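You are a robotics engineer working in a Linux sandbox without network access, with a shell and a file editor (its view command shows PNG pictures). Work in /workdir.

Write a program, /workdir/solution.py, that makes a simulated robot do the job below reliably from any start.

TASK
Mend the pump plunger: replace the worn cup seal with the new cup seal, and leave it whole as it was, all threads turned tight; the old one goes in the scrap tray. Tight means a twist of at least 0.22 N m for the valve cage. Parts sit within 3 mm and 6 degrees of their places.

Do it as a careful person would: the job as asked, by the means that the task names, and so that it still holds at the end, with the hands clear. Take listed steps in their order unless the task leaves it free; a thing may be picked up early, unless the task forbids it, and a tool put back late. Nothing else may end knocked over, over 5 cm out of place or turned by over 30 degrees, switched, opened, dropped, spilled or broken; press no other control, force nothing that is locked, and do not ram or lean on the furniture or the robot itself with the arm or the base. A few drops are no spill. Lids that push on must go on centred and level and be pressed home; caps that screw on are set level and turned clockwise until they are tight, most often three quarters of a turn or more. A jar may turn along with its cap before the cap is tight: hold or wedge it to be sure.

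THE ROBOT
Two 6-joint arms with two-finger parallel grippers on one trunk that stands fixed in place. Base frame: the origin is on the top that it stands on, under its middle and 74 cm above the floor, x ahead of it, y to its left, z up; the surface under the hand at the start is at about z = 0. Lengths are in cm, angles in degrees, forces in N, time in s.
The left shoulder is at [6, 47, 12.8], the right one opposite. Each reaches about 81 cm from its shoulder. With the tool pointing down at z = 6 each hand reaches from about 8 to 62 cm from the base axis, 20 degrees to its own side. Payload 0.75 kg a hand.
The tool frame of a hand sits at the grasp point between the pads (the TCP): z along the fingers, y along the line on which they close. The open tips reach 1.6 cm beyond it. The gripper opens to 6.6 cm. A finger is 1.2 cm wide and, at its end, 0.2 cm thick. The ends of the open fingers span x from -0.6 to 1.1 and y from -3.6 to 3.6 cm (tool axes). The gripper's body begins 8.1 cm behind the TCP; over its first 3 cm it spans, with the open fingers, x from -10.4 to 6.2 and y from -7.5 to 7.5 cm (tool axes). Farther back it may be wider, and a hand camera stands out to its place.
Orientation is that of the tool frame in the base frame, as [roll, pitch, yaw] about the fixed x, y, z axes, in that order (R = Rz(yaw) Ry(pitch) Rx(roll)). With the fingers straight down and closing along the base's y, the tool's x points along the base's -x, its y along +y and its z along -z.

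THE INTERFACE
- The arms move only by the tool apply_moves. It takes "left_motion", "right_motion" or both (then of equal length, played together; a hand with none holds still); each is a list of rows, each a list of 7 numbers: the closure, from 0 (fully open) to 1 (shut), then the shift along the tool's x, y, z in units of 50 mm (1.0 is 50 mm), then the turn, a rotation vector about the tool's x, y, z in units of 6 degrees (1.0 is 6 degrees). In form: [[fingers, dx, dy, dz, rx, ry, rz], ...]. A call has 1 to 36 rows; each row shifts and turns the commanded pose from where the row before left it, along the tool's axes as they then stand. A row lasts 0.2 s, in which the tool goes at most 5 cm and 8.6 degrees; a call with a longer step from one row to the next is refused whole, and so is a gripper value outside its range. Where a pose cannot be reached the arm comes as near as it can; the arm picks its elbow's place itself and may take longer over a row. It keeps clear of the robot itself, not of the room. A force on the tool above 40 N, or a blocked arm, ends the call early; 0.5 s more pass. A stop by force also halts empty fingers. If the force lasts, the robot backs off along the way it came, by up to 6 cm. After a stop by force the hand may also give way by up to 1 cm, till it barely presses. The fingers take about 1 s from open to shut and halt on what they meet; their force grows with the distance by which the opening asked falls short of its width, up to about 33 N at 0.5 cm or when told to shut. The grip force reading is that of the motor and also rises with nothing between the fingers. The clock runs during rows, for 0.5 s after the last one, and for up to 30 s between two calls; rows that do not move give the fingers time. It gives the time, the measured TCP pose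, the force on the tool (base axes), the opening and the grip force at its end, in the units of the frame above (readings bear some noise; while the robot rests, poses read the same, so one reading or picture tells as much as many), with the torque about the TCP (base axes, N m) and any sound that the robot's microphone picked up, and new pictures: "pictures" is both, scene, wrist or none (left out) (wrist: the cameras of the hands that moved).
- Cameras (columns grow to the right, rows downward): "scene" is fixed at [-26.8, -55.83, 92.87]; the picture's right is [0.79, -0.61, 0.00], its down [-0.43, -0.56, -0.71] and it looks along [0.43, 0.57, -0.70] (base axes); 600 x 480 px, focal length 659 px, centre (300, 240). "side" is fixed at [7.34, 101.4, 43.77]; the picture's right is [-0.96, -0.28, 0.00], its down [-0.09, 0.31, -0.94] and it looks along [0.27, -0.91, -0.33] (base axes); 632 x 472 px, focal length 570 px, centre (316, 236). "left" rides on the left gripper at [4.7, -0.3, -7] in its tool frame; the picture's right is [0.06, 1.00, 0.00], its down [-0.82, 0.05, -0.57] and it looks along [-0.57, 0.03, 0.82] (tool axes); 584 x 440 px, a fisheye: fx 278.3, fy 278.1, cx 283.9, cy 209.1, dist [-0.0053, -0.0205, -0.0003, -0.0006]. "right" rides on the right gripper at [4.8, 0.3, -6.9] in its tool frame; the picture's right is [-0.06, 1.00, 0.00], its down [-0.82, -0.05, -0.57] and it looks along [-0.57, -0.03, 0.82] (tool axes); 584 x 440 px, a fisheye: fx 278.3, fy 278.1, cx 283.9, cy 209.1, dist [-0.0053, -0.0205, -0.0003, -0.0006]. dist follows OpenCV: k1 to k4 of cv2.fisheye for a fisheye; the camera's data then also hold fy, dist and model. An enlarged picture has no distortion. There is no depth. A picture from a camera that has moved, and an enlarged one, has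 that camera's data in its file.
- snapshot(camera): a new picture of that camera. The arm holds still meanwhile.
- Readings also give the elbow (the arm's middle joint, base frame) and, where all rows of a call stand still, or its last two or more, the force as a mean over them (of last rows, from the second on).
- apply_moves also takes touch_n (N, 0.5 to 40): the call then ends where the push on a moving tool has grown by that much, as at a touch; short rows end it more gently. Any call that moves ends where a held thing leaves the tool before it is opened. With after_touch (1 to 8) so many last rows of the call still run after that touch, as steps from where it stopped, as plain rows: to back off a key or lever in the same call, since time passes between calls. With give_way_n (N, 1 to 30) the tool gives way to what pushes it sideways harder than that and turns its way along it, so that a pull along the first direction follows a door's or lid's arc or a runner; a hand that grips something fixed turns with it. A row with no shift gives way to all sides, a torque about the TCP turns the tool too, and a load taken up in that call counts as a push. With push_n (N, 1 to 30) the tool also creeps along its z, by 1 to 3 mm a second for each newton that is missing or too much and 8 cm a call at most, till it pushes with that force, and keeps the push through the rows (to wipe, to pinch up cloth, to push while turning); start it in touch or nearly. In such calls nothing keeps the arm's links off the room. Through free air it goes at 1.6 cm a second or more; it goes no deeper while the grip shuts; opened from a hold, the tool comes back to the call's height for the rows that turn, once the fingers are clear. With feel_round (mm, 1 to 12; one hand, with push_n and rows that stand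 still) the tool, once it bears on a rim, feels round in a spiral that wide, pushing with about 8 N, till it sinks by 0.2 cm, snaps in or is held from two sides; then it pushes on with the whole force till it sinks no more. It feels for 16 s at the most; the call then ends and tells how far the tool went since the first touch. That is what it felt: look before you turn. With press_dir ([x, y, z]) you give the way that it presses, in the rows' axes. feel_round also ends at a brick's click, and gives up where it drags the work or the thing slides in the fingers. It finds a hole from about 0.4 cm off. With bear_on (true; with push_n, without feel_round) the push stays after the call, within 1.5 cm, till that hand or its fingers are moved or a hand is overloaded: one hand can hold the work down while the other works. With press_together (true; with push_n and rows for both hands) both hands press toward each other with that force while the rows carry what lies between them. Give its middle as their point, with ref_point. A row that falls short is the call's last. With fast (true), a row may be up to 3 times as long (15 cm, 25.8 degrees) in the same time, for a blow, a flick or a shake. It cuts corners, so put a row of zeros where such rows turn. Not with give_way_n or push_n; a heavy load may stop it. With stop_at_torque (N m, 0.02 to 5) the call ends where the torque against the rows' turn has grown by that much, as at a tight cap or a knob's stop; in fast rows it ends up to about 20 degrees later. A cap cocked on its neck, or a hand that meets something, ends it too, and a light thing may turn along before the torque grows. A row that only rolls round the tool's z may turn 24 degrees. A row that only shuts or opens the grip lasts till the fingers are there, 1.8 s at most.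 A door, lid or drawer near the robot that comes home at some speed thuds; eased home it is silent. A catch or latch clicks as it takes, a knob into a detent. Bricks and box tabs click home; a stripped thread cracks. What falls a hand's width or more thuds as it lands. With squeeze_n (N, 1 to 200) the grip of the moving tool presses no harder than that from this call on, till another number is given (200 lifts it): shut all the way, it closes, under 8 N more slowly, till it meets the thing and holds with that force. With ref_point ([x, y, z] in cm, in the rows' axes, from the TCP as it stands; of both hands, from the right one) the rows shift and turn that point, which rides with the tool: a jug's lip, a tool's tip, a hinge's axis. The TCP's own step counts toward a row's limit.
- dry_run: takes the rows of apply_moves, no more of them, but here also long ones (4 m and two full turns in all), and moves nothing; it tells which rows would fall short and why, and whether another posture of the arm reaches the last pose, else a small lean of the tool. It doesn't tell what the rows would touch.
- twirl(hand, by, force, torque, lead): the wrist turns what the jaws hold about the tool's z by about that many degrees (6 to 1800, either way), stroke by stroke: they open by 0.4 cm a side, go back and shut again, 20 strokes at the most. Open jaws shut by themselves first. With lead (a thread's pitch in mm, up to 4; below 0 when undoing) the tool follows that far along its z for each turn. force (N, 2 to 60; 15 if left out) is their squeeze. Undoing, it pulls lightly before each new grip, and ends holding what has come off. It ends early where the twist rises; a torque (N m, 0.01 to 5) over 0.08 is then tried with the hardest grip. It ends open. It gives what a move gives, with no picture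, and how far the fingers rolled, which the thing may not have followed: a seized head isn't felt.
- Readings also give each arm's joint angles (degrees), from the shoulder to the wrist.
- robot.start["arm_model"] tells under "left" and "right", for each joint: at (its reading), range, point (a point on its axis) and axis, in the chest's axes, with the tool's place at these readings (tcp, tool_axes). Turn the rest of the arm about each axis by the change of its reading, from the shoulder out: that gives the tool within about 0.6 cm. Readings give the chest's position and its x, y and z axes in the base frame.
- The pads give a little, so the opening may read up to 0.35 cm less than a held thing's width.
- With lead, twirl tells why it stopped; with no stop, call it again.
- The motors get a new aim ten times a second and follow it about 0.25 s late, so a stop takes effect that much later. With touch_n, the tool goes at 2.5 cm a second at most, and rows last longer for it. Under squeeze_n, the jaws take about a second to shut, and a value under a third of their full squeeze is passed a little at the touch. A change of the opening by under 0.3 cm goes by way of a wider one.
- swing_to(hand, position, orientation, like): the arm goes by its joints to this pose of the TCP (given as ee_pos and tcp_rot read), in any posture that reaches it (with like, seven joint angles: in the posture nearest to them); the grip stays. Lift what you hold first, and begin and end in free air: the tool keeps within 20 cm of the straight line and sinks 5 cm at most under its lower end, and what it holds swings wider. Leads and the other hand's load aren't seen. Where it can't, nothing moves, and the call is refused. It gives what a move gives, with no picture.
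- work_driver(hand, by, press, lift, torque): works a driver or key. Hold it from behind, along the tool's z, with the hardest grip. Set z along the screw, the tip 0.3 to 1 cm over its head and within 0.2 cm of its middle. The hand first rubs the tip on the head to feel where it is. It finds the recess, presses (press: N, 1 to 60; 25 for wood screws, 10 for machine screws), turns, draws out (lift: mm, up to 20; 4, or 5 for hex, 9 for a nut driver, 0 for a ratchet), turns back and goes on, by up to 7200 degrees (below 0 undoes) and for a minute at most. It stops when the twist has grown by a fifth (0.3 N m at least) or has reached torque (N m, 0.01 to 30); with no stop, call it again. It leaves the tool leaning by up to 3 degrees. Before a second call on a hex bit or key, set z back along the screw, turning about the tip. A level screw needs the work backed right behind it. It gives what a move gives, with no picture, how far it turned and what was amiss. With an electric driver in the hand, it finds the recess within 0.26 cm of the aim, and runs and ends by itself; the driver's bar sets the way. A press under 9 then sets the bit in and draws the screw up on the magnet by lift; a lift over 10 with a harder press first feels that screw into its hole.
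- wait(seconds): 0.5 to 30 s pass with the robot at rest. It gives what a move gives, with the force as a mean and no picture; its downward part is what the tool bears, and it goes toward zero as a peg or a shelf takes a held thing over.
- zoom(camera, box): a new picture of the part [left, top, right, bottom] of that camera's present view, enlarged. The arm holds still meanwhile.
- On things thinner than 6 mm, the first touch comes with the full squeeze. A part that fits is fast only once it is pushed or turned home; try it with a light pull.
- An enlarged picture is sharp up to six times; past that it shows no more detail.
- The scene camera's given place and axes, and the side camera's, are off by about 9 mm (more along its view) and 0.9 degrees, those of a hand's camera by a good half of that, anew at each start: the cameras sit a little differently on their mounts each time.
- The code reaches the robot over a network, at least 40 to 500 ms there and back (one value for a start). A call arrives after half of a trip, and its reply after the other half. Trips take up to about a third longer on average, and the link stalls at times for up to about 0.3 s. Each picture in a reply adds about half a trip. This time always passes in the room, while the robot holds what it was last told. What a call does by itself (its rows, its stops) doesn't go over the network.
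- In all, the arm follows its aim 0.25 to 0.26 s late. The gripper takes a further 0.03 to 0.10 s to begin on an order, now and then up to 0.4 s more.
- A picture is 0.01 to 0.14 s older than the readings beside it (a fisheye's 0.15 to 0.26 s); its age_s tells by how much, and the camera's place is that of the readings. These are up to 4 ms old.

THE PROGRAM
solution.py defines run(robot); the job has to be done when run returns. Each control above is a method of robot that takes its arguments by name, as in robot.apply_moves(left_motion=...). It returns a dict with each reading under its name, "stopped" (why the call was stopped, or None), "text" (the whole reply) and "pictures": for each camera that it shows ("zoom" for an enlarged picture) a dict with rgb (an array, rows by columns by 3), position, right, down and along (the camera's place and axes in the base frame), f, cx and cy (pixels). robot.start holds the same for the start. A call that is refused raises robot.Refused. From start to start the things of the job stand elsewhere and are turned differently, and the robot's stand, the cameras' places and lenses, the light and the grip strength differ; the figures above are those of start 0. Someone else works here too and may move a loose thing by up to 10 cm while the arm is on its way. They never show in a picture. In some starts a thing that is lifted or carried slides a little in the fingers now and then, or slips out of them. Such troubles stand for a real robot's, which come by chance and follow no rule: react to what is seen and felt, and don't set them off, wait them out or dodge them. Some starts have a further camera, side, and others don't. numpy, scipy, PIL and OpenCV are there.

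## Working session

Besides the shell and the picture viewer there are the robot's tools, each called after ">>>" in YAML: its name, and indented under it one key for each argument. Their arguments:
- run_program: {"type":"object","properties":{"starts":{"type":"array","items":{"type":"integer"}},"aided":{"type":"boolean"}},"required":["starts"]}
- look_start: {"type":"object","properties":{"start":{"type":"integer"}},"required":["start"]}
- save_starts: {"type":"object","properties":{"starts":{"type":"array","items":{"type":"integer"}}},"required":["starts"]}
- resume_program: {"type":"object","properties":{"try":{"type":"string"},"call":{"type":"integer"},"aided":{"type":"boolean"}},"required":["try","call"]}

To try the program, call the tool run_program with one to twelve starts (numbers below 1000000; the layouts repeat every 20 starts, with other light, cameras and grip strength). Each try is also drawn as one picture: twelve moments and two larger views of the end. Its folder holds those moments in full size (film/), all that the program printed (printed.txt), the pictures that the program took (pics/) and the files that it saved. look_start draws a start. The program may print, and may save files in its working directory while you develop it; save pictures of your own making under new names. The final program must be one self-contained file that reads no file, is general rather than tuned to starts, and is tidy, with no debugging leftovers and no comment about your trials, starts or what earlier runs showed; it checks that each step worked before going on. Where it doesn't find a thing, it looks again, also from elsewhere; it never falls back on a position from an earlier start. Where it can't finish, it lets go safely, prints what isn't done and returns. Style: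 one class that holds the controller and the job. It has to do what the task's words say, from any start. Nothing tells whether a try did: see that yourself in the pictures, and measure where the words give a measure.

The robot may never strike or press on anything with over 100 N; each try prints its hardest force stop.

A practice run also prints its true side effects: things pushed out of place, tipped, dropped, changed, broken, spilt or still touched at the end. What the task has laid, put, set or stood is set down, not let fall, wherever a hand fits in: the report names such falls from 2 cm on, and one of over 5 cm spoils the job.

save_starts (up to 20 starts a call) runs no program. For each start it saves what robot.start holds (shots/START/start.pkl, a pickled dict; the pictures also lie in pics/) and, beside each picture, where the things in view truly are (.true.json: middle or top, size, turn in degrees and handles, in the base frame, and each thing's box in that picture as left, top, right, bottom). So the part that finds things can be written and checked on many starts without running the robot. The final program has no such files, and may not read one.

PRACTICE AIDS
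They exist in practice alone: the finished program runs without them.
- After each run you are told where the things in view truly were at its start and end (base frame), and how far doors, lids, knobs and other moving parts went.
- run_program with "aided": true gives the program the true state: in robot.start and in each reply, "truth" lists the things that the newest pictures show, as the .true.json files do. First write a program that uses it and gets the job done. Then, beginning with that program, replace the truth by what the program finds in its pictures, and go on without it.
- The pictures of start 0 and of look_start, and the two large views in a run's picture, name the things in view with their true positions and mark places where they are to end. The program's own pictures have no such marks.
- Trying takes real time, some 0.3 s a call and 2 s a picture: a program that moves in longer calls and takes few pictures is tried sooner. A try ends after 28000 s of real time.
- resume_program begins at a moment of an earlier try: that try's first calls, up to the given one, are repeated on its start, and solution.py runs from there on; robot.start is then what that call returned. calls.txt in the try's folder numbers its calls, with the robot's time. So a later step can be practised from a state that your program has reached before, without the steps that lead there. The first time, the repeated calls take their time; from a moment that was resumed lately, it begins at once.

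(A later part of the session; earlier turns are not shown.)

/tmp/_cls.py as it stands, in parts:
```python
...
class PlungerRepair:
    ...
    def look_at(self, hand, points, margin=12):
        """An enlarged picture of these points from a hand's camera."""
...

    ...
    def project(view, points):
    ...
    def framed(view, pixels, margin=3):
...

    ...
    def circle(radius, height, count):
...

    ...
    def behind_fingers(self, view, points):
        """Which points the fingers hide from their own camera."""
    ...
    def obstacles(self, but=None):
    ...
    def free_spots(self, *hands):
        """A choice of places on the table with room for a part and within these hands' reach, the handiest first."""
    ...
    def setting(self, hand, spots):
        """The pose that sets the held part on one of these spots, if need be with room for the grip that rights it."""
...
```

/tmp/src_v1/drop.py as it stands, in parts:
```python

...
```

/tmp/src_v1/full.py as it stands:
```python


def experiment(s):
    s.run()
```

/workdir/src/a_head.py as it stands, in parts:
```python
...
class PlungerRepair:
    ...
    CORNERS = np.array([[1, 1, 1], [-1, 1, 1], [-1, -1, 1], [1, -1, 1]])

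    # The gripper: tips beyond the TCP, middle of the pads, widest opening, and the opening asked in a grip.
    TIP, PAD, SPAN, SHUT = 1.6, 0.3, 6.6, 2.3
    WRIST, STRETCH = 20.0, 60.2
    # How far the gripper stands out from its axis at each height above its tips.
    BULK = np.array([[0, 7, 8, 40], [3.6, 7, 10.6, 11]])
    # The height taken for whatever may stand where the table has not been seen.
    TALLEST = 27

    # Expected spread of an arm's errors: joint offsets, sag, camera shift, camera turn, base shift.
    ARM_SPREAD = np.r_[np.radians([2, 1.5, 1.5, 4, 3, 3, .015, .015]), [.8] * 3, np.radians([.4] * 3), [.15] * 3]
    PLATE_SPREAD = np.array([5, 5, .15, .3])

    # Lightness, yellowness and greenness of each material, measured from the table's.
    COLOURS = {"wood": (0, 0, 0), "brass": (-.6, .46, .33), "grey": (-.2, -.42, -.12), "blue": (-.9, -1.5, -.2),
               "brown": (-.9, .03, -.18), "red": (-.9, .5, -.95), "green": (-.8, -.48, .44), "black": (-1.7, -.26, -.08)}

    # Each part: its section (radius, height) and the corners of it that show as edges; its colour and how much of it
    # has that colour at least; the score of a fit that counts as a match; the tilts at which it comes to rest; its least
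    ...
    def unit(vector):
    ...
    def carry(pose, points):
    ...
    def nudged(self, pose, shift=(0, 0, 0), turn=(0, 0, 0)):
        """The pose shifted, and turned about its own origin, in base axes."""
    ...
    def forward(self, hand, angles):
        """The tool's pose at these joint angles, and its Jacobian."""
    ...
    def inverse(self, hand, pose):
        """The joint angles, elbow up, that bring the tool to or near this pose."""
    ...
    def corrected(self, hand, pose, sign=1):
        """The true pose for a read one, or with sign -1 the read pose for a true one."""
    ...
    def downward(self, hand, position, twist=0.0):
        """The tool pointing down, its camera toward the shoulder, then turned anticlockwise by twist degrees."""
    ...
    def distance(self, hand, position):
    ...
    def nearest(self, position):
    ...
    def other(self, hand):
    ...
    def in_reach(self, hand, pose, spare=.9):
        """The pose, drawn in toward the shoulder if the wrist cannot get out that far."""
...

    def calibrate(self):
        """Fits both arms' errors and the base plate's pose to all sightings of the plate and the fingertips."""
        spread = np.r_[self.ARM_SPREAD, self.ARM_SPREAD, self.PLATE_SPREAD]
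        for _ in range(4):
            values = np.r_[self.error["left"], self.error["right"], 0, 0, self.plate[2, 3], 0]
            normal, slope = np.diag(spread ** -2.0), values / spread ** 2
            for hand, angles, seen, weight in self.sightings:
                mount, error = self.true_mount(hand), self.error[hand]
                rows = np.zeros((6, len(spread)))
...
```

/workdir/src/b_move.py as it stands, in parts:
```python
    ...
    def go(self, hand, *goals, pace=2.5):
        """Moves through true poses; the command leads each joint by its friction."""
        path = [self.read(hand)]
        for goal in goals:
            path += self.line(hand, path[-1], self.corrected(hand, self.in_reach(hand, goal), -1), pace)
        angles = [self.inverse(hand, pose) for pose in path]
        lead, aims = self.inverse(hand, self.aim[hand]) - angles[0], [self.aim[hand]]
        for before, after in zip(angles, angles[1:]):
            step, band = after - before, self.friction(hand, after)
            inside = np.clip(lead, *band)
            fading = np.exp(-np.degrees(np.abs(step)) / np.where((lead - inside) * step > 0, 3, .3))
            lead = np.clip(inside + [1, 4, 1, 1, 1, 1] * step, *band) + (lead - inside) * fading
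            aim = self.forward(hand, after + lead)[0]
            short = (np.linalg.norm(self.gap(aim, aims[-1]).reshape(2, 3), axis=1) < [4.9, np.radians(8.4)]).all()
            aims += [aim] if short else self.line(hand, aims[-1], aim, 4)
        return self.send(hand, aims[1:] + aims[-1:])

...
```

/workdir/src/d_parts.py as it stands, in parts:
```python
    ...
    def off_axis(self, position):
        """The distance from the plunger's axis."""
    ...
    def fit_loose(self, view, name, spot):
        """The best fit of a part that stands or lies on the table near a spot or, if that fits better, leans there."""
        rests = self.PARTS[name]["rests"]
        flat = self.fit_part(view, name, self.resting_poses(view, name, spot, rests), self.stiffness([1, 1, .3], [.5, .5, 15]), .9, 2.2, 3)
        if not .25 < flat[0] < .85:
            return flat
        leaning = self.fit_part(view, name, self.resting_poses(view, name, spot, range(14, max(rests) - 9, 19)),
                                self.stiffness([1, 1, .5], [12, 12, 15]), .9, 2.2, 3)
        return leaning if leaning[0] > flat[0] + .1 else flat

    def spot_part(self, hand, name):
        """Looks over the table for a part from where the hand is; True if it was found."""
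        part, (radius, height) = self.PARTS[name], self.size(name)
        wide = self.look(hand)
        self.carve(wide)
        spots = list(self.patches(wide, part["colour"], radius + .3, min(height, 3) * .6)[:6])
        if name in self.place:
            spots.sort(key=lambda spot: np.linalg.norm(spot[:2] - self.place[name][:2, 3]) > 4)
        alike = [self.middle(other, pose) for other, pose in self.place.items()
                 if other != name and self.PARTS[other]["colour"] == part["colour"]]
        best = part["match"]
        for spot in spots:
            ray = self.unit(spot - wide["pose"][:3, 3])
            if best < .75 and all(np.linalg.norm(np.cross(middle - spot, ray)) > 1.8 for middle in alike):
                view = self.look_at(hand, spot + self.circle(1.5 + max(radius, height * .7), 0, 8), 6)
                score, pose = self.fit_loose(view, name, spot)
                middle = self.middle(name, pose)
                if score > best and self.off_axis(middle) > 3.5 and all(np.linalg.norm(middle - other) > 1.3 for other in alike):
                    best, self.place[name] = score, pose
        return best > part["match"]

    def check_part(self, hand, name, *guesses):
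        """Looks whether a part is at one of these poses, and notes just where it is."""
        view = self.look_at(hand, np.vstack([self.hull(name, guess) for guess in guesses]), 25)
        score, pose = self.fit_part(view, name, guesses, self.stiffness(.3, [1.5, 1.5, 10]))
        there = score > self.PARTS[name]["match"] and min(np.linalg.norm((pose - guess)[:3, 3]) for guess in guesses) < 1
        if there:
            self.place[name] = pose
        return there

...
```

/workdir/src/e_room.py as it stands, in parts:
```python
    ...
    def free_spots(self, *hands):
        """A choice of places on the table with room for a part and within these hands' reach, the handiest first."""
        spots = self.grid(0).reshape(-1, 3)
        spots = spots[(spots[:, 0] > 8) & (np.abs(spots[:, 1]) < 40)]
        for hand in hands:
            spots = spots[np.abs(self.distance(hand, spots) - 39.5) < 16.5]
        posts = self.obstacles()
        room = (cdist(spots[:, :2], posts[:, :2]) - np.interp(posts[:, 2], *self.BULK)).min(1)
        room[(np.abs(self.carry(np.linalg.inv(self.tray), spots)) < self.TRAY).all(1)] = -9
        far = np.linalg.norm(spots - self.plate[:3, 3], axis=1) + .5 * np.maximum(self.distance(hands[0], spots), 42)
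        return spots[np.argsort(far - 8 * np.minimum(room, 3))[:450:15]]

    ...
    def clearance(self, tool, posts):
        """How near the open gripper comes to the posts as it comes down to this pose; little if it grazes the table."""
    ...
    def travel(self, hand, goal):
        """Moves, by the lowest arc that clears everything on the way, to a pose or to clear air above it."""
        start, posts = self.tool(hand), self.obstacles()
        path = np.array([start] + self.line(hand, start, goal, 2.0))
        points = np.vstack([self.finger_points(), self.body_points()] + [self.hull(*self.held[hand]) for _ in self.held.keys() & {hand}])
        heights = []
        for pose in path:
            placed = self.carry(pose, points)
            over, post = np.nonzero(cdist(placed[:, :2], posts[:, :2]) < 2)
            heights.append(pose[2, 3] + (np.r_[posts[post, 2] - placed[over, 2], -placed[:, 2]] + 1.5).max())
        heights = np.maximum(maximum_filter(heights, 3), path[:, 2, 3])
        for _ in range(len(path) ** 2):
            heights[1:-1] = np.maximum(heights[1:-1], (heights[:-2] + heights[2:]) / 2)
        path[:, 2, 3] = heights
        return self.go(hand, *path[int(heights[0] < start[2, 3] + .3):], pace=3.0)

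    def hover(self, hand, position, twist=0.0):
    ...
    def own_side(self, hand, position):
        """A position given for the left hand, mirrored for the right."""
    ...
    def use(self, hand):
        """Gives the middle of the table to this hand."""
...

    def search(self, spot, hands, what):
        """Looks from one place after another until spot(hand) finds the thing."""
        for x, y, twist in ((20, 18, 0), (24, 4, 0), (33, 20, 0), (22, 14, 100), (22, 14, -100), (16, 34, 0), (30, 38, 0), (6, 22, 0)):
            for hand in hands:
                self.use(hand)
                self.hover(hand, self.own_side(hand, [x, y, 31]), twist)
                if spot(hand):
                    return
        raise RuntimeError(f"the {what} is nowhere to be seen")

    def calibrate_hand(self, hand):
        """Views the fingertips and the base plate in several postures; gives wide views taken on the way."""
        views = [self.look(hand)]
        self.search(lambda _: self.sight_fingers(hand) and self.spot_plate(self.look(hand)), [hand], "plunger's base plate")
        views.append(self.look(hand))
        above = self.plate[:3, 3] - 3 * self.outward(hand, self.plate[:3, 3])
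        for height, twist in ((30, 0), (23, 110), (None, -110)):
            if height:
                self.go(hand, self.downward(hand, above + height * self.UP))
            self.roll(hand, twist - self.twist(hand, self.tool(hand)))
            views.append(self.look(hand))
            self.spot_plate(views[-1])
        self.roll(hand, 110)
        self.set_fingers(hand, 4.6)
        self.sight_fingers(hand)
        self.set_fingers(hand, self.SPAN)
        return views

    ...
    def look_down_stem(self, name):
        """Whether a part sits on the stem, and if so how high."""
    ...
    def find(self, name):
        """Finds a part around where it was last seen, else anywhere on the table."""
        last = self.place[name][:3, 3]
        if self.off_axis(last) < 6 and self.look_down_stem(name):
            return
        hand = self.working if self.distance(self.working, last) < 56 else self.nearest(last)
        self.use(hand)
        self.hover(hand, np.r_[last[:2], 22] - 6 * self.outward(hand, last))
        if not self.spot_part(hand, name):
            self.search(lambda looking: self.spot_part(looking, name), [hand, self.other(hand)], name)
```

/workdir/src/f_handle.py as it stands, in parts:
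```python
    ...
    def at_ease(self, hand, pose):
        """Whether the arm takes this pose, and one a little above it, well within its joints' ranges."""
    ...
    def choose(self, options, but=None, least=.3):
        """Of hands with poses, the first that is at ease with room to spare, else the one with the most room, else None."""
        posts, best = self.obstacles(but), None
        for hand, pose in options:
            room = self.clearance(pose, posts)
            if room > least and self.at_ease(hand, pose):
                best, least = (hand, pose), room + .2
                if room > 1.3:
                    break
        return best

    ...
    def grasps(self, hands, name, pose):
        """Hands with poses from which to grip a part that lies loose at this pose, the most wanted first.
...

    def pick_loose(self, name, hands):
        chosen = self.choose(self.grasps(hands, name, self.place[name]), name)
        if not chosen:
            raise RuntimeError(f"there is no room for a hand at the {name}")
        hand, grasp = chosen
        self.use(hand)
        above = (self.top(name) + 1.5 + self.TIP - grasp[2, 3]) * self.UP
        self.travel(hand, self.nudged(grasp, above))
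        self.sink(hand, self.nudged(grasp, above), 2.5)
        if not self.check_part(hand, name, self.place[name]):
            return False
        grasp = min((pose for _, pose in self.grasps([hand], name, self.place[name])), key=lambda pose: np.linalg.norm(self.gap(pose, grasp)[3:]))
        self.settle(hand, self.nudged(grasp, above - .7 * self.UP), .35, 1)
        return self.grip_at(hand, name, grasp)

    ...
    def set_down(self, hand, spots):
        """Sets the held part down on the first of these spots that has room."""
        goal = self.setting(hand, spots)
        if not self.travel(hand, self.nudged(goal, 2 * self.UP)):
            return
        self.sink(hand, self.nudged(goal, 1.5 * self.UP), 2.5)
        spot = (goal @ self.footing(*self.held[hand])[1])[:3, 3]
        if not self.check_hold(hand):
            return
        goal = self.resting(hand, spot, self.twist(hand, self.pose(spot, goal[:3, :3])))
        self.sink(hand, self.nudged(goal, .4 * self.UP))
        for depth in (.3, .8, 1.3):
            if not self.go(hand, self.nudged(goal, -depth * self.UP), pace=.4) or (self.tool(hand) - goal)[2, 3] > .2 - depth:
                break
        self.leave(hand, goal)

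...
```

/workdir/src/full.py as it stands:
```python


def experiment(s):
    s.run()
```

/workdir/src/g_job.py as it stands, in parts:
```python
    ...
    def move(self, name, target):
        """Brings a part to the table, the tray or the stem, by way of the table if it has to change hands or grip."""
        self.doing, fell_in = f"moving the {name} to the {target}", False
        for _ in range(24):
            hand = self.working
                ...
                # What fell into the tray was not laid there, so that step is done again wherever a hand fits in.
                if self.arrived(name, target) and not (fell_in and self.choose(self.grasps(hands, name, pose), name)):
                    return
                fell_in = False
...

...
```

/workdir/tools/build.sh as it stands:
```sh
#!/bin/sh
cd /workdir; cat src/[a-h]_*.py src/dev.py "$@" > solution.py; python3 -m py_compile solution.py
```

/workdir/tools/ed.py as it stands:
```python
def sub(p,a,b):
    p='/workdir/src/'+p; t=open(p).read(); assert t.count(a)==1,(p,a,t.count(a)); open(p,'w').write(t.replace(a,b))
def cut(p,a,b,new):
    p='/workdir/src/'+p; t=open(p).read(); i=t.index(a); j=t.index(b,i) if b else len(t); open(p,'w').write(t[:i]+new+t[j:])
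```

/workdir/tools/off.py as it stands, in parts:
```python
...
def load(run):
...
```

```bash
cd /workdir/tools; cp -r ../src /tmp/src_v2; python3 - <<'E'
from ed import *
# 2. wrist range
sub('a_head.py','''    def calibrate(self):''','''    def reachable(self, hand, pose):
        """The pose, or the nearest one that the arm's length and its joints' ranges allow."""
        pose = self.in_reach(hand, pose)
        angles = self.inverse(hand, pose)
        allowed = self.in_range(hand, angles, .1)
        return pose if (allowed == angles).all() else self.in_reach(hand, self.pose(pose[:3, 3], self.forward(hand, allowed)[0][:3, :3]))

    def in_range(self, hand, angles, spare):
        return np.clip(angles, *(self.arms[hand]["range"] + [spare, -spare]).T)

    def calibrate(self):''')
sub('b_move.py','self.corrected(hand, self.in_reach(hand, goal), -1)','self.corrected(hand, self.reachable(hand, goal), -1)')
sub('b_move.py','aim = self.forward(hand, after + lead)[0]','aim = self.forward(hand, self.in_range(hand, after + lead, .02))[0]')
# 3. travel on reachable poses
cut('e_room.py','        heights = []\n','        return self.go(hand, *path','''        needed = np.zeros(len(path))
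        # A raised pose may have to be drawn in toward the shoulder, where something else stands; hence the rounds.
        for _ in range(3):
            for index, pose in enumerate(path):
                placed = self.carry(self.reachable(hand, pose), points)
                over, post = np.nonzero(cdist(placed[:, :2], posts[:, :2]) < 2)
                needed[index] = max(needed[index], pose[2, 3] + np.r_[posts[post, 2] - placed[over, 2], -placed[:, 2]].max() + 1.5)
            heights = np.maximum(maximum_filter(needed, 3), path[:, 2, 3])
            for _ in range(len(path) ** 2):
                heights[1:-1] = np.maximum(heights[1:-1], (heights[:-2] + heights[2:]) / 2)
            path[:, 2, 3] = heights
''')
sub('f_handle.py','''            room = self.clearance(pose, posts)
            if room > least and self.at_ease(hand, pose):
''','''            room = self.clearance(pose, posts)
            if room > least:
                room = min(room, *(self.clearance(self.in_reach(hand, self.nudged(pose, rise * self.UP)), posts) for rise in (10, 20)))
            if room > least and self.at_ease(hand, pose):
''')
# 1. false matches
sub('d_parts.py','return leaning if leaning[0] > flat[0] + .1 else flat','return leaning if leaning[0] > max(flat[0] + .1, .75) else flat')
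cut('d_parts.py','        best = part["match"]\n','    def check_part','''        best = least = max(part["match"], .6)
        for spot in spots:
            ray = self.unit(spot - wide["pose"][:3, 3])
            if best < .8 and all(np.linalg.norm(np.cross(middle - spot, ray)) > 1.8 for middle in alike):
                view = self.look_at(hand, spot + self.circle(1.5 + max(radius, height * .7), 0, 8), 6)
                score, pose = self.fit_loose(view, name, spot)
                middle, hull = self.middle(name, pose), self.hull(name, pose)
                in_view = (self.framed(view, self.project(view, hull)) & ~self.behind_fingers(view, hull)).mean() > .85
                apart = self.off_axis(middle) > 3.5 and all(np.linalg.norm(middle - other) > 1.3 for other in alike)
                if score > best and in_view and apart:
                    best, self.place[name] = score, pose
        return best > least

''')
# 4. search near a place
cut('e_room.py','    def search(self','    def calibrate_hand','''    def search(self, spot, hands, what, near=None):
        """Looks from place after place, first round about the position near, until spot(hand) has something to give."""
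        stations = [(hand, self.own_side(hand, [x, y, 31]), twist) for x, y, twist in self.LOOKOUTS for hand in hands]
        if near is not None:
            hand = hands[0] if self.distance(hands[0], near) < 56 else self.nearest(near)
            stations[:0] = [(hand, self.carry(self.downward(hand, [*near[:2], 22], twist), [6, 0, 0]), twist) for twist in (0, 100, -100)]
        for hand, position, twist in stations:
            self.use(hand)
            self.hover(hand, position, twist)
            found = spot(hand)
            if found:
                return found
        raise RuntimeError(f"no {what} is to be seen")

''')
sub('a_head.py','''    TALLEST = 27
''','''    TALLEST = 27
    # Where the left hand goes to look over the table (x, y and the wrist's twist); the right one mirrors it.
    LOOKOUTS = ((20, 18, 0), (24, 4, 0), (33, 20, 0), (22, 14, 100), (22, 14, -100), (16, 34, 0), (30, 38, 0), (6, 22, 0))
''')
sub('e_room.py','''[hand], "plunger's base plate")''','''[hand], "base plate of a plunger")''')
cut('e_room.py','        if self.off_axis(last) < 6 and self.look_down_stem(name):',None,'''        if self.off_axis(last) > 6 or not self.look_down_stem(name):
            self.search(lambda hand: self.spot_part(hand, name), [self.working, self.other(self.working)], name, last)
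''')
cut('f_handle.py','    def pick_loose','        self.use(hand)\n        above','''    def best_grasp(self, name, hands):
        return self.choose(self.grasps(hands, name, self.place[name]), name)

    def pick_loose(self, name, hands):
        """Picks a part off the table; where it seems hemmed in, more views may show room beside it."""
        hand, grasp = self.best_grasp(name, hands) or self.search(
            lambda looking: self.spot_part(looking, name) and self.best_grasp(name, hands), hands,
            f"room for a hand at the {name}", self.place[name][:3, 3])
''')
sub('g_job.py','self.choose(self.grasps(hands, name, pose), name)','self.best_grasp(name, hands)')
# 5. room for the part itself
sub('e_room.py','spots[np.abs(self.distance(hand, spots) - 39.5) < 16.5]','spots[np.abs(self.distance(hand, spots) - 40) < 17]')
sub('e_room.py','''        return spots[np.argsort(far - 8 * np.minimum(room, 3))[:450:15]]''','''        order = np.argsort(far - 8 * np.minimum(room, 3))
        order = order[room[order] > -.5][:450]
        return spots[order[::len(order) // 30 + 1]]''')
E
cd ..; tools/build.sh src/full.py; cat tools/off.py; ls runs | tr '\n' ' '
```

```text
import pickle, sys, numpy as np, importlib.util, glob
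np.set_printoptions(precision=2, suppress=True, linewidth=220)
def cls():
    src=''.join(open(f).read() for f in sorted(glob.glob('/workdir/src/[a-h]_*.py'))); ns={}
    open('/tmp/_cls.py','w').write(src)
    exec(compile(src,'/tmp/_cls.py','exec'),ns); return ns['PlungerRepair']
class R:
    def __init__(s,start): s.start=start
    class Refused(Exception): pass
def load(run):
    L=pickle.load(open(glob.glob('/workdir/runs/%s/log.pkl'%run)[0],'rb')); s=cls()(R(L['start'])); s.error=L['error']; s.plate=L['plate']; return s,L
KEYS=('rgb','position','right','down','along','f','fy','cx','cy','dist','model')
PAL=np.array([(200,170,120),(255,200,0),(128,128,128),(0,0,255),(120,50,10),(255,0,0),(0,160,0),(0,0,0)],np.uint8)
def review(s,v):
    h=v.get('camera',v.get('hand')); s.state=dict(s.state); s.state[h+'_opening']=v['opening']
    return s.view(h,{k:v[k] for k in KEYS if k in v})
def draw(s,v,outline,pose,im=None,col=(0,255,0)):
    import cv2
    im=v['rgb'].copy() if im is None else im
    for p in s.project(v,s.carry(pose,outline(pose)[:,:3])): cv2.circle(im,(int(p[0]*8),int(p[1]*8)),16,col,-1,cv2.LINE_AA,3)
    return im
def load2(run):
    import cv2
    s,L=load(run); s.wood=L['wood']
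    fs=[f for f in sorted(glob.glob('/workdir/runs/%s/pics/*.png'%run)) if '/000_' not in f and 'scene' not in f and 'side' not in f]
    assert len(fs)==len(L['views']),(run,len(fs),len(L['views']))
    for v,f in zip(L['views'],fs): v['file']=f
    t=L['start'].get('truth'); s.S=np.array([x for x in t if x['name']=='valve cage'][0]['centre'])*[1,1,0] if t else None
    return s,L
def see(s,v):
    import cv2
    return review(s,dict(v,rgb=cv2.imread(v['file'])[...,::-1].copy()))
def state(s,L,n):
    s.__dict__.update(pickle.loads([x for x in L['states'] if x[0]<=n][-1][2]))
def sheet(ims,path,cols=6,w=260,h=240):
    import cv2
    o=np.zeros(((len(ims)+cols-1)//cols*h,cols*w,3),np.uint8)
    for i,(im,t) in enumerate(ims):
        k=min(w/im.shape[1],h/im.shape[0]); im=cv2.resize(im,(int(im.shape[1]*k),int(im.shape[0]*k)),interpolation=cv2.INTER_AREA)
        for j,l in enumerate(t.split('\n')): cv2.putText(im,l,(3,14+14*j),0,.42,(0,0,0),3); cv2.putText(im,l,(3,14+14*j),0,.42,(255,255,255),1)
        o[i//cols*h:i//cols*h+im.shape[0], i%cols*w:i%cols*w+im.shape[1]]=im
    cv2.imwrite(path,o[...,::-1])
TRUE = {'valve cage': 'valve cage', 'pressure ring': 'pressure ring', 'sound seal': 'cup seal', 'new seal': 'cup seal', 'spacer': 'seal spacer', 'worn seal': 'worn cup seal'}
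002_start0 003_start0 004_start14 004_start15 004_start7 004_start9 005_start0 005_start13 006_start0 006_start13 007_start0 007_start1 007_start13 007_start2 007_start3 007_start4 007_start6 007_start8 008_start13 009_start0 009_start8 010_start0 010_start1 010_start13 010_start15 010_start17 010_start18 010_start2 010_start3 010_start4 010_start5 010_start6 010_start7 011_start29 011_start30 011_start31 011_start32 011_start34 011_start36 011_start39 012_start0 012_start1 012_start10 012_start11 012_start2 012_start3 012_start4 012_start5 012_start8 012_start9 013_start2 014_start2 015_start0 015_start1 015_start10 015_start3 015_start4 015_start5 015_start8 015_start9 
```

```bash
cd /workdir; cat > /tmp/b11.py <<'E'
import sys,time; sys.path.insert(0,'/workdir/tools')
from off import *
from scipy.spatial.distance import cdist
runs=['010_start%d'%i for i in (0,1,2,3,4,5,6,7,13,15,17,18)]+['011_start%d'%i for i in (29,30,31,32,34,36,39)]+['015_start8','015_start9']
for run in runs:
    s,L=load(run)
    st=[x for x in L['states'] if any(v[0]=='worn seal' for v in pickle.loads(x[2])['held'].values())]
    if not st: print(run,'none'); continue
    s.__dict__.update(pickle.loads(st[0][2]))
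    if s.skyline.shape[0]<80: s.skyline=np.pad(s.skyline,((80-s.skyline.shape[0],0),(0,0)),constant_values=27)
    h=list(s.held)[0]; name,hold=s.held[h]; t=time.time()
    sp=s.free_spots(h,s.other(h))
    try: q=s.setting(h,sp)
    except RuntimeError: print(run,'NO SET',len(sp)); continue
    p=q@hold; d=cdist([p[:2,3]],s.obstacles()[:,:2]).min(); s.place[name]=p; s.held={}
    g=s.best_grasp(name,[s.other(h),h])
    print(run,h,len(sp),'spot',p[:2,3].round(),'free %.1f'%d,'taken by',g and g[0],g and '%.1f'%s.clearance(g[1],s.obstacles(name)),'plate',s.plate[:2,3].round(),'new',s.place['new seal'][:2,3].round(),'%.1fs'%(time.time()-t))
E
python3 /tmp/b11.py
```

```text
010_start0 left 23 spot [18.  1.] free 6.5 taken by right 2.7 plate [31.  5.] new [22. 28.] 2.1s
010_start1 left 19 spot [29. -5.] free 5.2 taken by right 1.5 plate [21.  5.] new [10. 19.] 1.9s
010_start2 left 29 spot [17. -6.] free 6.1 taken by right 2.4 plate [26.  5.] new [10. 11.] 2.3s
010_start3 left 12 spot [18.  3.] free 4.6 taken by right 2.9 plate [30.  5.] new [21. 25.] 1.7s
010_start4 left 28 spot [20. -1.] free 7.7 taken by right 3.9 plate [31. 10.] new [19.  9.] 2.1s
010_start5 right 21 spot [17. -4.] free 5.1 taken by left 3.0 plate [30. -5.] new [41. -4.] 2.4s
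010_start6 right 16 spot [15.  9.] free 7.3 taken by left 2.8 plate [15. -5.] new [16. 20.] 2.0s
010_start7 left 27 spot [27. -4.] free 7.9 taken by right 3.9 plate [31. 10.] new [17. 27.] 2.2s
010_start13 right 8 spot [26.  6.] free 4.7 taken by left 1.5 plate [31. -5.] new [11. 17.] 1.7s
010_start15 right 24 spot [15.  9.] free 7.0 taken by left 3.7 plate [26. -0.] new [27. 25.] 2.0s
010_start17 left 18 spot [18.  5.] free 4.7 taken by right 2.1 plate [30.  5.] new [40. -3.] 1.9s
010_start18 left 25 spot [20. -1.] free 7.6 taken by right 3.7 plate [30. 10.] new [45. 13.] 2.1sTraceback (most recent call last):
  File "/tmp/b11.py", line 6, in <module>
    s,L=load(run)
        ~~~~^^^^^
  File "/workdir/tools/off.py", line 11, in load
    L=pickle.load(open(glob.glob('/workdir/runs/%s/log.pkl'%run)[0],'rb')); s=cls()(R(L['start'])); s.error=L['error']; s.plate=L['plate']; return s,L
                       ~~~~~~~~~~~~~~~~~~~~~~~~~~~~~~~~~~~~~~~~~^^^
IndexError: list index out of range
```

```bash
cd /workdir/tools; python3 - <<'E'
from ed import *
sub('e_room.py','''        order = np.argsort(far - 8 * np.minimum(room, 3))
''','''        # The little ground that both hands reach is kept for parts that have to change hands.
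        shared = np.maximum(*(self.distance(hand, spots) for hand in self.HANDS)) < 60
        order = np.argsort(far + 10 * shared - 8 * np.minimum(room, 3))
''')
E
cd ..; tools/build.sh src/full.py
```

```text
(no output)
```

>>> run_program:
  starts: [29,9,11,12,13,14,16,19,25,23]
  aided: true

```text
start 29: the program ran to its end; ended at 590 s after 391 calls; force stops 0; side effects: none; picture: runs/016_start29/film.png
truly, at the start (base frame, cm): cup seal middle [13.2, 10.3, 0.7], turned 6.0 degrees; seal spacer middle [20.5, 0.0, 5.5], turned -90.0 degrees; cup seal middle [20.5, 0.0, 7.5], turned -90.0 degrees; pressure ring middle [20.5, 0.0, 8.2], turned -90.0 degrees; valve cage middle [20.5, 0.0, 12.7], turned -90.0 degrees; worn cup seal middle [20.5, 0.0, 4.5], turned -90.0 degrees; scrap top [11.5, -20.2, 0.4], turned -97.0 degrees; scrap tray middle [11.5, -20.2, 1.4], turned -97.0 degrees; pump plunger leaflet middle [40.8, 33.5, 13.3], turned -93.0 degrees
truly, at the end (base frame, cm): cup seal middle [20.5, -0.1, 4.5], turned 14.0 degrees; seal spacer middle [20.4, -0.1, 5.5], turned -89.0 degrees; cup seal middle [20.5, 0.0, 7.5], turned -110.0 degrees; pressure ring middle [20.5, 0.0, 8.2], turned -90.0 degrees; valve cage middle [20.5, 0.0, 12.7], turned 120.0 degrees; worn cup seal middle [11.6, -20.4, 1.1], turned -72.0 degrees; scrap top [11.5, -20.1, 0.4], turned -97.0 degrees; pump plunger leaflet middle [40.8, 33.5, 13.3], turned -93.0 degrees; scrap tray middle [11.5, -20.1, 1.4], turned -97.0 degrees
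The plunger is whole and tight with its new seal; the worn one lies in the scrap tray.

start 9: the program ran to its end; ended at 614 s after 387 calls; force stops 0; side effects: none; picture: runs/016_start9/film.png
truly, at the start (base frame, cm): cup seal middle [13.2, 10.3, 0.7], turned 6.0 degrees; seal spacer middle [20.5, 0.0, 5.5], turned -90.0 degrees; cup seal middle [20.5, 0.0, 7.5], turned -90.0 degrees; pressure ring middle [20.5, 0.0, 8.2], turned -90.0 degrees; valve cage middle [20.5, 0.0, 12.7], turned -90.0 degrees; worn cup seal middle [20.5, 0.0, 4.5], turned -90.0 degrees; scrap top [11.5, -20.2, 0.4], turned -97.0 degrees; pump plunger leaflet middle [40.8, 33.5, 13.3], turned -93.0 degrees; scrap tray middle [11.5, -20.2, 1.4], turned -97.0 degrees; pump cylinder middle [58.0, -36.0, 3.4], turned -82.0 degrees
truly, at the end (base frame, cm): cup seal middle [20.5, 0.0, 4.5], turned -48.0 degrees; seal spacer middle [20.5, -0.1, 5.5], turned -90.0 degrees; cup seal middle [20.5, -0.1, 7.5], turned -74.0 degrees; pressure ring middle [20.6, 0.0, 8.2], turned -90.0 degrees; valve cage middle [20.5, 0.0, 12.7], turned 122.0 degrees; worn cup seal middle [11.6, -20.0, 1.1], turned -178.0 degrees; scrap top [11.5, -20.1, 0.4], turned -97.0 degrees; pump plunger leaflet middle [40.8, 33.5, 13.3], turned -93.0 degrees; scrap tray middle [11.5, -20.1, 1.4], turned -97.0 degrees
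The plunger is whole and tight with its new seal; the worn one lies in the scrap tray.

start 11: the program ran to its end; ended at 697 s after 384 calls; force stops 0; side effects: none; picture: runs/016_start11/film.png
truly, at the start (base frame, cm): cup seal middle [18.1, 11.7, 0.7], turned -177.0 degrees; seal spacer middle [20.5, -5.0, 5.5], turned -90.0 degrees; cup seal middle [20.5, -5.0, 7.5], turned -90.0 degrees; pressure ring middle [20.5, -5.0, 8.2], turned -90.0 degrees; valve cage middle [20.5, -5.0, 12.7], turned -90.0 degrees; worn cup seal middle [20.5, -5.0, 4.5], turned -90.0 degrees; scrap top [27.2, -23.2, 0.4], turned -101.0 degrees; scrap tray middle [27.2, -23.2, 1.4], turned -101.0 degrees; pump plunger leaflet middle [43.0, 20.3, 13.3], turned -94.0 degrees
truly, at the end (base frame, cm): cup seal middle [20.5, -5.0, 4.5], turned 136.0 degrees; seal spacer middle [20.5, -5.0, 5.5], turned -90.0 degrees; cup seal middle [20.5, -4.9, 7.5], turned -94.0 degrees; pressure ring middle [20.5, -5.0, 8.2], turned -94.0 degrees; valve cage middle [20.5, -5.0, 12.7], turned 143.0 degrees; worn cup seal middle [27.4, -23.1, 1.1], turned -143.0 degrees; scrap top [27.2, -23.2, 0.4], turned -101.0 degrees; scrap tray middle [27.2, -23.2, 1.4], turned -101.0 degrees; pump plunger leaflet middle [43.0, 20.3, 13.3], turned -94.0 degrees
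The plunger is whole and tight with its new seal; the worn one lies in the scrap tray.

start 12: the program ran to its end; ended at 575 s after 392 calls; force stops 0; side effects: none; picture: runs/016_start12/film.png
truly, at the start (base frame, cm): cup seal middle [18.7, 24.0, 0.7], turned 11.0 degrees; seal spacer middle [20.5, 10.0, 5.5], turned -90.0 degrees; cup seal middle [20.5, 10.0, 7.5], turned -90.0 degrees; pressure ring middle [20.5, 10.0, 8.2], turned -90.0 degrees; valve cage middle [20.5, 10.0, 12.7], turned -90.0 degrees; worn cup seal middle [20.5, 10.0, 4.5], turned -90.0 degrees; scrap top [31.6, -8.8, 0.4], turned -99.0 degrees; pump plunger leaflet middle [41.9, 27.3, 13.3], turned -90.0 degrees
truly, at the end (base frame, cm): cup seal middle [20.5, 9.9, 4.5], turned 12.0 degrees; seal spacer middle [20.5, 10.0, 5.5], turned -88.0 degrees; cup seal middle [20.5, 10.0, 7.5], turned -117.0 degrees; pressure ring middle [20.5, 10.0, 8.2], turned -88.0 degrees; valve cage middle [20.5, 10.0, 12.7], turned 125.0 degrees; worn cup seal middle [31.7, -8.4, 1.1], turned 176.0 degrees; scrap top [31.6, -8.5, 0.4], turned -99.0 degrees; pump plunger leaflet middle [41.9, 27.3, 13.3], turned -90.0 degrees; scrap tray middle [31.6, -8.5, 1.4], turned -99.0 degrees
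The plunger is whole and tight with its new seal; the worn one lies in the scrap tray.

start 13: the program ran to its end; ended at 771 s after 403 calls; force stops 0; side effects: none; picture: runs/016_start13/film.png
truly, at the start (base frame, cm): cup seal middle [10.0, 17.3, 0.7], turned 78.0 degrees; seal spacer middle [30.5, -5.0, 5.5], turned -90.0 degrees; cup seal middle [30.5, -5.0, 7.5], turned -90.0 degrees; pressure ring middle [30.5, -5.0, 8.2], turned -90.0 degrees; valve cage middle [30.5, -5.0, 12.7], turned -90.0 degrees; worn cup seal middle [30.5, -5.0, 4.5], turned -90.0 degrees; scrap top [42.8, -13.4, 0.4], turned -120.0 degrees; scrap tray middle [42.8, -13.4, 1.4], turned -120.0 degrees; pump plunger leaflet middle [59.9, 29.8, 13.3], turned -92.0 degrees
truly, at the end (base frame, cm): cup seal middle [30.5, -5.0, 4.5], turned 86.0 degrees; seal spacer middle [30.5, -5.0, 5.5], turned -95.0 degrees; cup seal middle [30.6, -5.0, 7.5], turned -92.0 degrees; pressure ring middle [30.6, -5.0, 8.2], turned -93.0 degrees; valve cage middle [30.5, -5.0, 12.7], turned -23.0 degrees; worn cup seal middle [42.9, -13.1, 1.1], turned -152.0 degrees; scrap top [42.8, -13.4, 0.4], turned -120.0 degrees; scrap tray middle [42.8, -13.4, 1.4], turned -120.0 degrees
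The spacer slipped out of the fingers.
The plunger is whole and tight with its new seal; the worn one lies in the scrap tray.

start 14: the program ran to its end; ended at 624 s after 413 calls; force stops 0; side effects: none; picture: runs/016_start14/film.png
truly, at the start (base frame, cm): cup seal middle [16.9, 17.2, 0.7], turned -124.0 degrees; seal spacer middle [20.5, 0.0, 5.5], turned -90.0 degrees; cup seal middle [20.5, 0.0, 7.5], turned -90.0 degrees; pressure ring middle [20.5, 0.0, 8.2], turned -90.0 degrees; valve cage middle [20.5, 0.0, 12.7], turned -90.0 degrees; worn cup seal middle [20.5, 0.0, 4.5], turned -90.0 degrees; scrap top [14.2, -17.6, 0.4], turned -51.0 degrees; scrap tray middle [14.2, -17.6, 1.4], turned -51.0 degrees; pump plunger leaflet middle [54.8, 33.0, 13.3], turned -73.0 degrees
truly, at the end (base frame, cm): cup seal middle [20.4, 0.0, 4.5], turned -105.0 degrees; seal spacer middle [20.5, 0.0, 5.5], turned -91.0 degrees; cup seal middle [20.5, 0.0, 7.5], turned -92.0 degrees; pressure ring middle [20.5, 0.0, 8.2], turned -92.0 degrees; valve cage middle [20.5, 0.0, 12.7], turned 147.0 degrees; worn cup seal middle [14.1, -17.5, 1.1], turned -103.0 degrees; scrap top [14.2, -17.6, 0.4], turned -51.0 degrees; scrap tray middle [14.2, -17.6, 1.4], turned -51.0 degrees; pump plunger leaflet middle [54.8, 33.0, 13.3], turned -73.0 degrees
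The plunger is whole and tight with its new seal; the worn one lies in the scrap tray.

start 16: the program ran to its end; ended at 635 s after 402 calls; force stops 0; side effects: none; picture: runs/016_start16/film.png
truly, at the start (base frame, cm): cup seal middle [16.5, 20.0, 0.7], turned -112.0 degrees; seal spacer middle [25.5, 5.0, 5.5], turned -90.0 degrees; cup seal middle [25.5, 5.0, 7.5], turned -90.0 degrees; pressure ring middle [25.5, 5.0, 8.2], turned -90.0 degrees; valve cage middle [25.5, 5.0, 12.7], turned -90.0 degrees; worn cup seal middle [25.5, 5.0, 4.5], turned -90.0 degrees; scrap top [25.8, -20.1, 0.4], turned -75.0 degrees; scrap tray middle [25.8, -20.1, 1.4], turned -75.0 degrees
truly, at the end (base frame, cm): cup seal middle [25.4, 5.0, 4.5], turned -163.0 degrees; seal spacer middle [25.4, 5.0, 5.5], turned -96.0 degrees; cup seal middle [25.5, 5.0, 7.5], turned -98.0 degrees; pressure ring middle [25.5, 5.0, 8.2], turned -97.0 degrees; valve cage middle [25.5, 5.0, 12.7], turned 129.0 degrees; worn cup seal middle [26.3, -20.6, 1.1], turned -141.0 degrees; scrap top [26.2, -20.4, 0.4], turned -75.0 degrees; scrap tray middle [26.2, -20.4, 1.4], turned -75.0 degrees; pump plunger leaflet middle [58.9, 36.0, 13.3], turned -89.0 degrees
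The plunger is whole and tight with its new seal; the worn one lies in the scrap tray.

start 19: the program ran to its end; ended at 726 s after 422 calls; force stops 0; side effects: none; picture: runs/016_start19/film.png
truly, at the start (base frame, cm): cup seal middle [22.8, 23.8, 0.7], turned 106.0 degrees; seal spacer middle [20.5, 5.0, 5.5], turned -90.0 degrees; cup seal middle [20.5, 5.0, 7.5], turned -90.0 degrees; pressure ring middle [20.5, 5.0, 8.2], turned -90.0 degrees; valve cage middle [20.5, 5.0, 12.7], turned -90.0 degrees; worn cup seal middle [20.5, 5.0, 4.5], turned -90.0 degrees; scrap top [12.9, -11.3, 0.4], turned -122.0 degrees; pump plunger leaflet middle [51.8, 22.7, 13.3], turned -77.0 degrees; pump cylinder middle [58.0, -31.0, 3.4], turned -82.0 degrees
truly, at the end (base frame, cm): cup seal middle [20.6, 5.0, 4.5], turned 83.0 degrees; seal spacer middle [20.6, 5.0, 5.5], turned -88.0 degrees; cup seal middle [20.5, 5.1, 7.5], turned -86.0 degrees; pressure ring middle [20.6, 5.0, 8.2], turned -97.0 degrees; valve cage middle [20.5, 5.0, 12.7], turned 123.0 degrees; worn cup seal middle [13.1, -11.4, 1.1], turned -12.0 degrees; scrap top [12.9, -11.2, 0.4], turned -122.0 degrees; scrap tray middle [12.9, -11.2, 1.4], turned -122.0 degrees; pump plunger leaflet middle [51.8, 22.7, 13.3], turned -77.0 degrees
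The pressure ring slipped out of the fingers.
The plunger is whole and tight with its new seal; the worn one lies in the scrap tray.

start 25: the program ran to its end; ended at 528 s after 361 calls; force stops 0; side effects: none; picture: runs/016_start25/film.png
truly, at the start (base frame, cm): cup seal middle [41.6, -3.8, 0.7], turned 123.0 degrees; seal spacer middle [30.5, -5.0, 5.5], turned -90.0 degrees; cup seal middle [30.5, -5.0, 7.5], turned -90.0 degrees; pressure ring middle [30.5, -5.0, 8.2], turned -90.0 degrees; valve cage middle [30.5, -5.0, 12.7], turned -90.0 degrees; worn cup seal middle [30.5, -5.0, 4.5], turned -90.0 degrees; scrap top [40.6, -22.3, 0.4], turned -51.0 degrees; scrap tray middle [40.6, -22.3, 1.4], turned -51.0 degrees; pump plunger leaflet middle [56.2, 29.1, 13.3], turned -109.0 degrees
truly, at the end (base frame, cm): cup seal middle [30.4, -5.0, 4.5], turned 134.0 degrees; seal spacer middle [30.5, -4.9, 5.5], turned -92.0 degrees; cup seal middle [30.5, -5.0, 7.5], turned -91.0 degrees; pressure ring middle [30.4, -5.0, 8.2], turned -93.0 degrees; valve cage middle [30.5, -5.0, 12.7], turned 135.0 degrees; worn cup seal middle [40.7, -22.2, 1.1], turned -114.0 degrees; scrap top [40.8, -22.2, 0.4], turned -51.0 degrees; scrap tray middle [40.8, -22.2, 1.4], turned -51.0 degrees; pump plunger leaflet middle [56.2, 29.1, 13.3], turned -109.0 degrees
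The plunger is whole and tight with its new seal; the worn one lies in the scrap tray.

start 23: the program ran to its end; ended at 594 s after 400 calls; force stops 0; side effects: none; picture: runs/016_start23/film.png
truly, at the start (base frame, cm): cup seal middle [21.5, 25.5, 0.7], turned 168.0 degrees; seal spacer middle [30.5, 5.0, 5.5], turned -90.0 degrees; cup seal middle [30.5, 5.0, 7.5], turned -90.0 degrees; pressure ring middle [30.5, 5.0, 8.2], turned -90.0 degrees; valve cage middle [30.5, 5.0, 12.7], turned -90.0 degrees; worn cup seal middle [30.5, 5.0, 4.5], turned -90.0 degrees; scrap top [25.8, -19.2, 0.4], turned -84.0 degrees; pump plunger leaflet middle [58.9, 25.6, 13.3], turned -110.0 degrees; scrap tray middle [25.8, -19.2, 1.4], turned -84.0 degrees
truly, at the end (base frame, cm): cup seal middle [30.4, 5.0, 4.5], turned 161.0 degrees; seal spacer middle [30.5, 5.0, 5.5], turned -87.0 degrees; cup seal middle [30.5, 5.0, 7.5], turned -90.0 degrees; pressure ring middle [30.4, 5.0, 8.2], turned -91.0 degrees; valve cage middle [30.5, 5.0, 12.7], turned 134.0 degrees; worn cup seal middle [25.9, -19.3, 1.1], turned -155.0 degrees; scrap top [25.9, -19.1, 0.4], turned -84.0 degrees; scrap tray middle [25.9, -19.1, 1.4], turned -84.0 degrees
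The plunger is whole and tight with its new seal; the worn one lies in the scrap tray.
```

```bash
cd /workdir; for r in runs/016_*; do echo "$r BAD $(grep -c BAD $r/log.txt) NONE $(grep -c NONE $r/log.txt) TEXT $(grep -c TEXT $r/log.txt) STOP $(grep -c STOP $r/log.txt) WIG $(grep -c WIGGLE $r/log.txt) FIND $(grep -c ' FIND' $r/log.txt) $(grep TORQUE $r/log.txt | sed 's/.*TORQUE//' | tr '\n' ' ')"; done; grep -h TEXT runs/016_*/log.txt | sed 's/.*TEXT/TEXT/' | sort | uniq -c; n=$(grep -n SCRAP runs/016_start16/log.txt | head -1 | cut -d: -f1); sed -n "$n,+24p" runs/016_start16/log.txt | cut -c1-190
```

```text
runs/016_start11 BAD 0 NONE 0 TEXT 0 STOP 1 WIG 0 FIND 0  [-0.57, 0.11, 0.48] 
runs/016_start12 BAD 0 NONE 0 TEXT 0 STOP 1 WIG 0 FIND 0  [-0.28, -0.22, 0.44] 
runs/016_start13 BAD 0 NONE 0 TEXT 0 STOP 2 WIG 0 FIND 1  [-0.41, 0.27, 0.54] 
runs/016_start14 BAD 0 NONE 1 TEXT 0 STOP 1 WIG 0 FIND 1  [0.06, -0.25, 0.48] 
runs/016_start16 BAD 0 NONE 0 TEXT 0 STOP 1 WIG 0 FIND 0  [0.33, 0.12, 0.46] 
runs/016_start19 BAD 0 NONE 0 TEXT 0 STOP 1 WIG 0 FIND 1  [-0.66, -0.1, 0.44] 
runs/016_start23 BAD 0 NONE 0 TEXT 0 STOP 1 WIG 0 FIND 0  [0.08, 0.09, 0.44] 
runs/016_start25 BAD 0 NONE 0 TEXT 0 STOP 1 WIG 0 FIND 0  [0.22, -0.16, 0.44] 
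runs/016_start29 BAD 0 NONE 0 TEXT 0 STOP 1 WIG 0 FIND 0  [-0.46, -0.13, 0.48] 
runs/016_start9 BAD 0 NONE 0 TEXT 0 STOP 1 WIG 0 FIND 0  [-0.33, -0.01, 0.44] 
#195 > SCRAP right
#196 >> . r n13 t312 [25.42 -20.13 16.57] tilt [-0.3 -0.5] lag [-0.12 0.01 1.37] F [2.8, 3.6, -3.7] Mz 0.03 op 4.97 33.5 j6 2.4
#197 >> SPOT_TRAY 0.5
#197 >> TRAY [25.5 -20. 0. ] [array([25.53, -19.98, 0.43])]
#197 >> SET_DOWN right
#197 >>> SETTING right
#197 >>> = setting [25.74 -19.79 2.38]
#198 >>> . r n8 t315 [25.84 -19.8 4.5 ] tilt [-1.2 -0.1] lag [-0.18 -0.08 -0.37] F [0.8, 0.4, 5.6] Mz 0.06 op 4.97 33.0 j6 16.3
#199 >>> . r n3 t316 [25.7 -19.95 3.81] tilt [-1.1 -0.2] lag [-0.21 0.11 -0.27] F [1.7, 2.1, 5.1] Mz -0.04 op 4.97 32.9 j6 16.1
#200 >>> FIT worn seal [25.41 -20.2 1.87] tilt 0 in tool [0.29 -0.03 1.95] [1. 1.] score 0.98 share 0.98/1 | err [-0.12 0.08 -0.16] true tilt 1
#202 >>> . r n4 t319 [25.77 -19.85 2.74] tilt [-1.1 0. ] lag [-0.28 0.07 -0.28] F [1.6, 0.6, 4.9] Mz 0.01 op 4.97 33.5 j6 15.9
#203 >>> . r n3 t321 [25.82 -19.74 2.2 ] tilt [-0.8 0.2] lag [-0.37 -0. -0.43] F [0.6, -1.1, 11.4] Mz 0.01 op 4.97 33.8 j6 15.9
#204 >>> . r n3 t322 [25.85 -19.72 2.12] tilt [-1.1 0.7] lag [-0.43 -0.1 -0.96] F [-1.2, -0.2, 23.2] Mz -0.07 op 4.95 32.6 j6 15.0
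#204 >>> LEAVE right [25.74 -19.79 2.35]
#204 >>>> RELEASE right
#205 >>>>> . r n2 t323 [25.91 -20.01 1.9 ] tilt [-1.1 -0.1] lag [0.03 0.39 0.56] F [-1.6, -1.6, -4.5] Mz -0.05 op 6.54 0.2 j6 15.2
#205 >>>> = release worn seal
#206 >>>> FIT worn seal [25.88 -20.34 0.33] tilt 0 in tool [0.15 -0.28 1.6 ] [1. 1.] score 0.96 share 0.96/1 | err [-0.15 0.14 -0.09] true tilt 0
#207 >>>> . r n4 t325 [25.91 -19.97 4.72] tilt [-1.2 -0.6] lag [-0.14 0.58 1.1 ] F [1.7, 0.5, -8.1] Mz 0.03 op 6.54 0.0 j6 16.1
#207 MOVE new seal stem
#207 > PICK_LOOSE new seal
#207 >> GRASP ('left', array([16.47, 20.08, 2.34]), 'lean', array([0., -1.]), 'twist 53 room 1.8')
#208 >> . r n18 t331 [21.75 -32.86 32.78] tilt [0.4 -0.6] lag [0. -0.44 0.79] F [0.9, 3.5, -6.5] Mz -0.01 op 6.54 0.0 j6 3.0
#209 >> . l n17 t335 [16.6 19.78 6.18] tilt [-0.2 -1.1] lag [-0.15 0.42 -0.36] F [1.8, 0.2, 6.5] Mz -0.12 op 6.57 0.1 j6 54.2
#210 >> . l n4 t337 [16.47 19.98 5.14] tilt [-0.2 -1.2] lag [-0.09 0.36 -0.53] F [1.0, -2.0, 5.9] Mz -0.06 op 6.57 0.1 j6 54.2
```

```bash
cd /workdir/tools; python3 - <<'E'
from ed import *
sub('f_handle.py','for depth in (.3, .8, 1.3):','for depth in np.arange(.3, 1.4, .25):')
E
cd ..; tools/build.sh src/drop.py
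```

```text
(no output)
```

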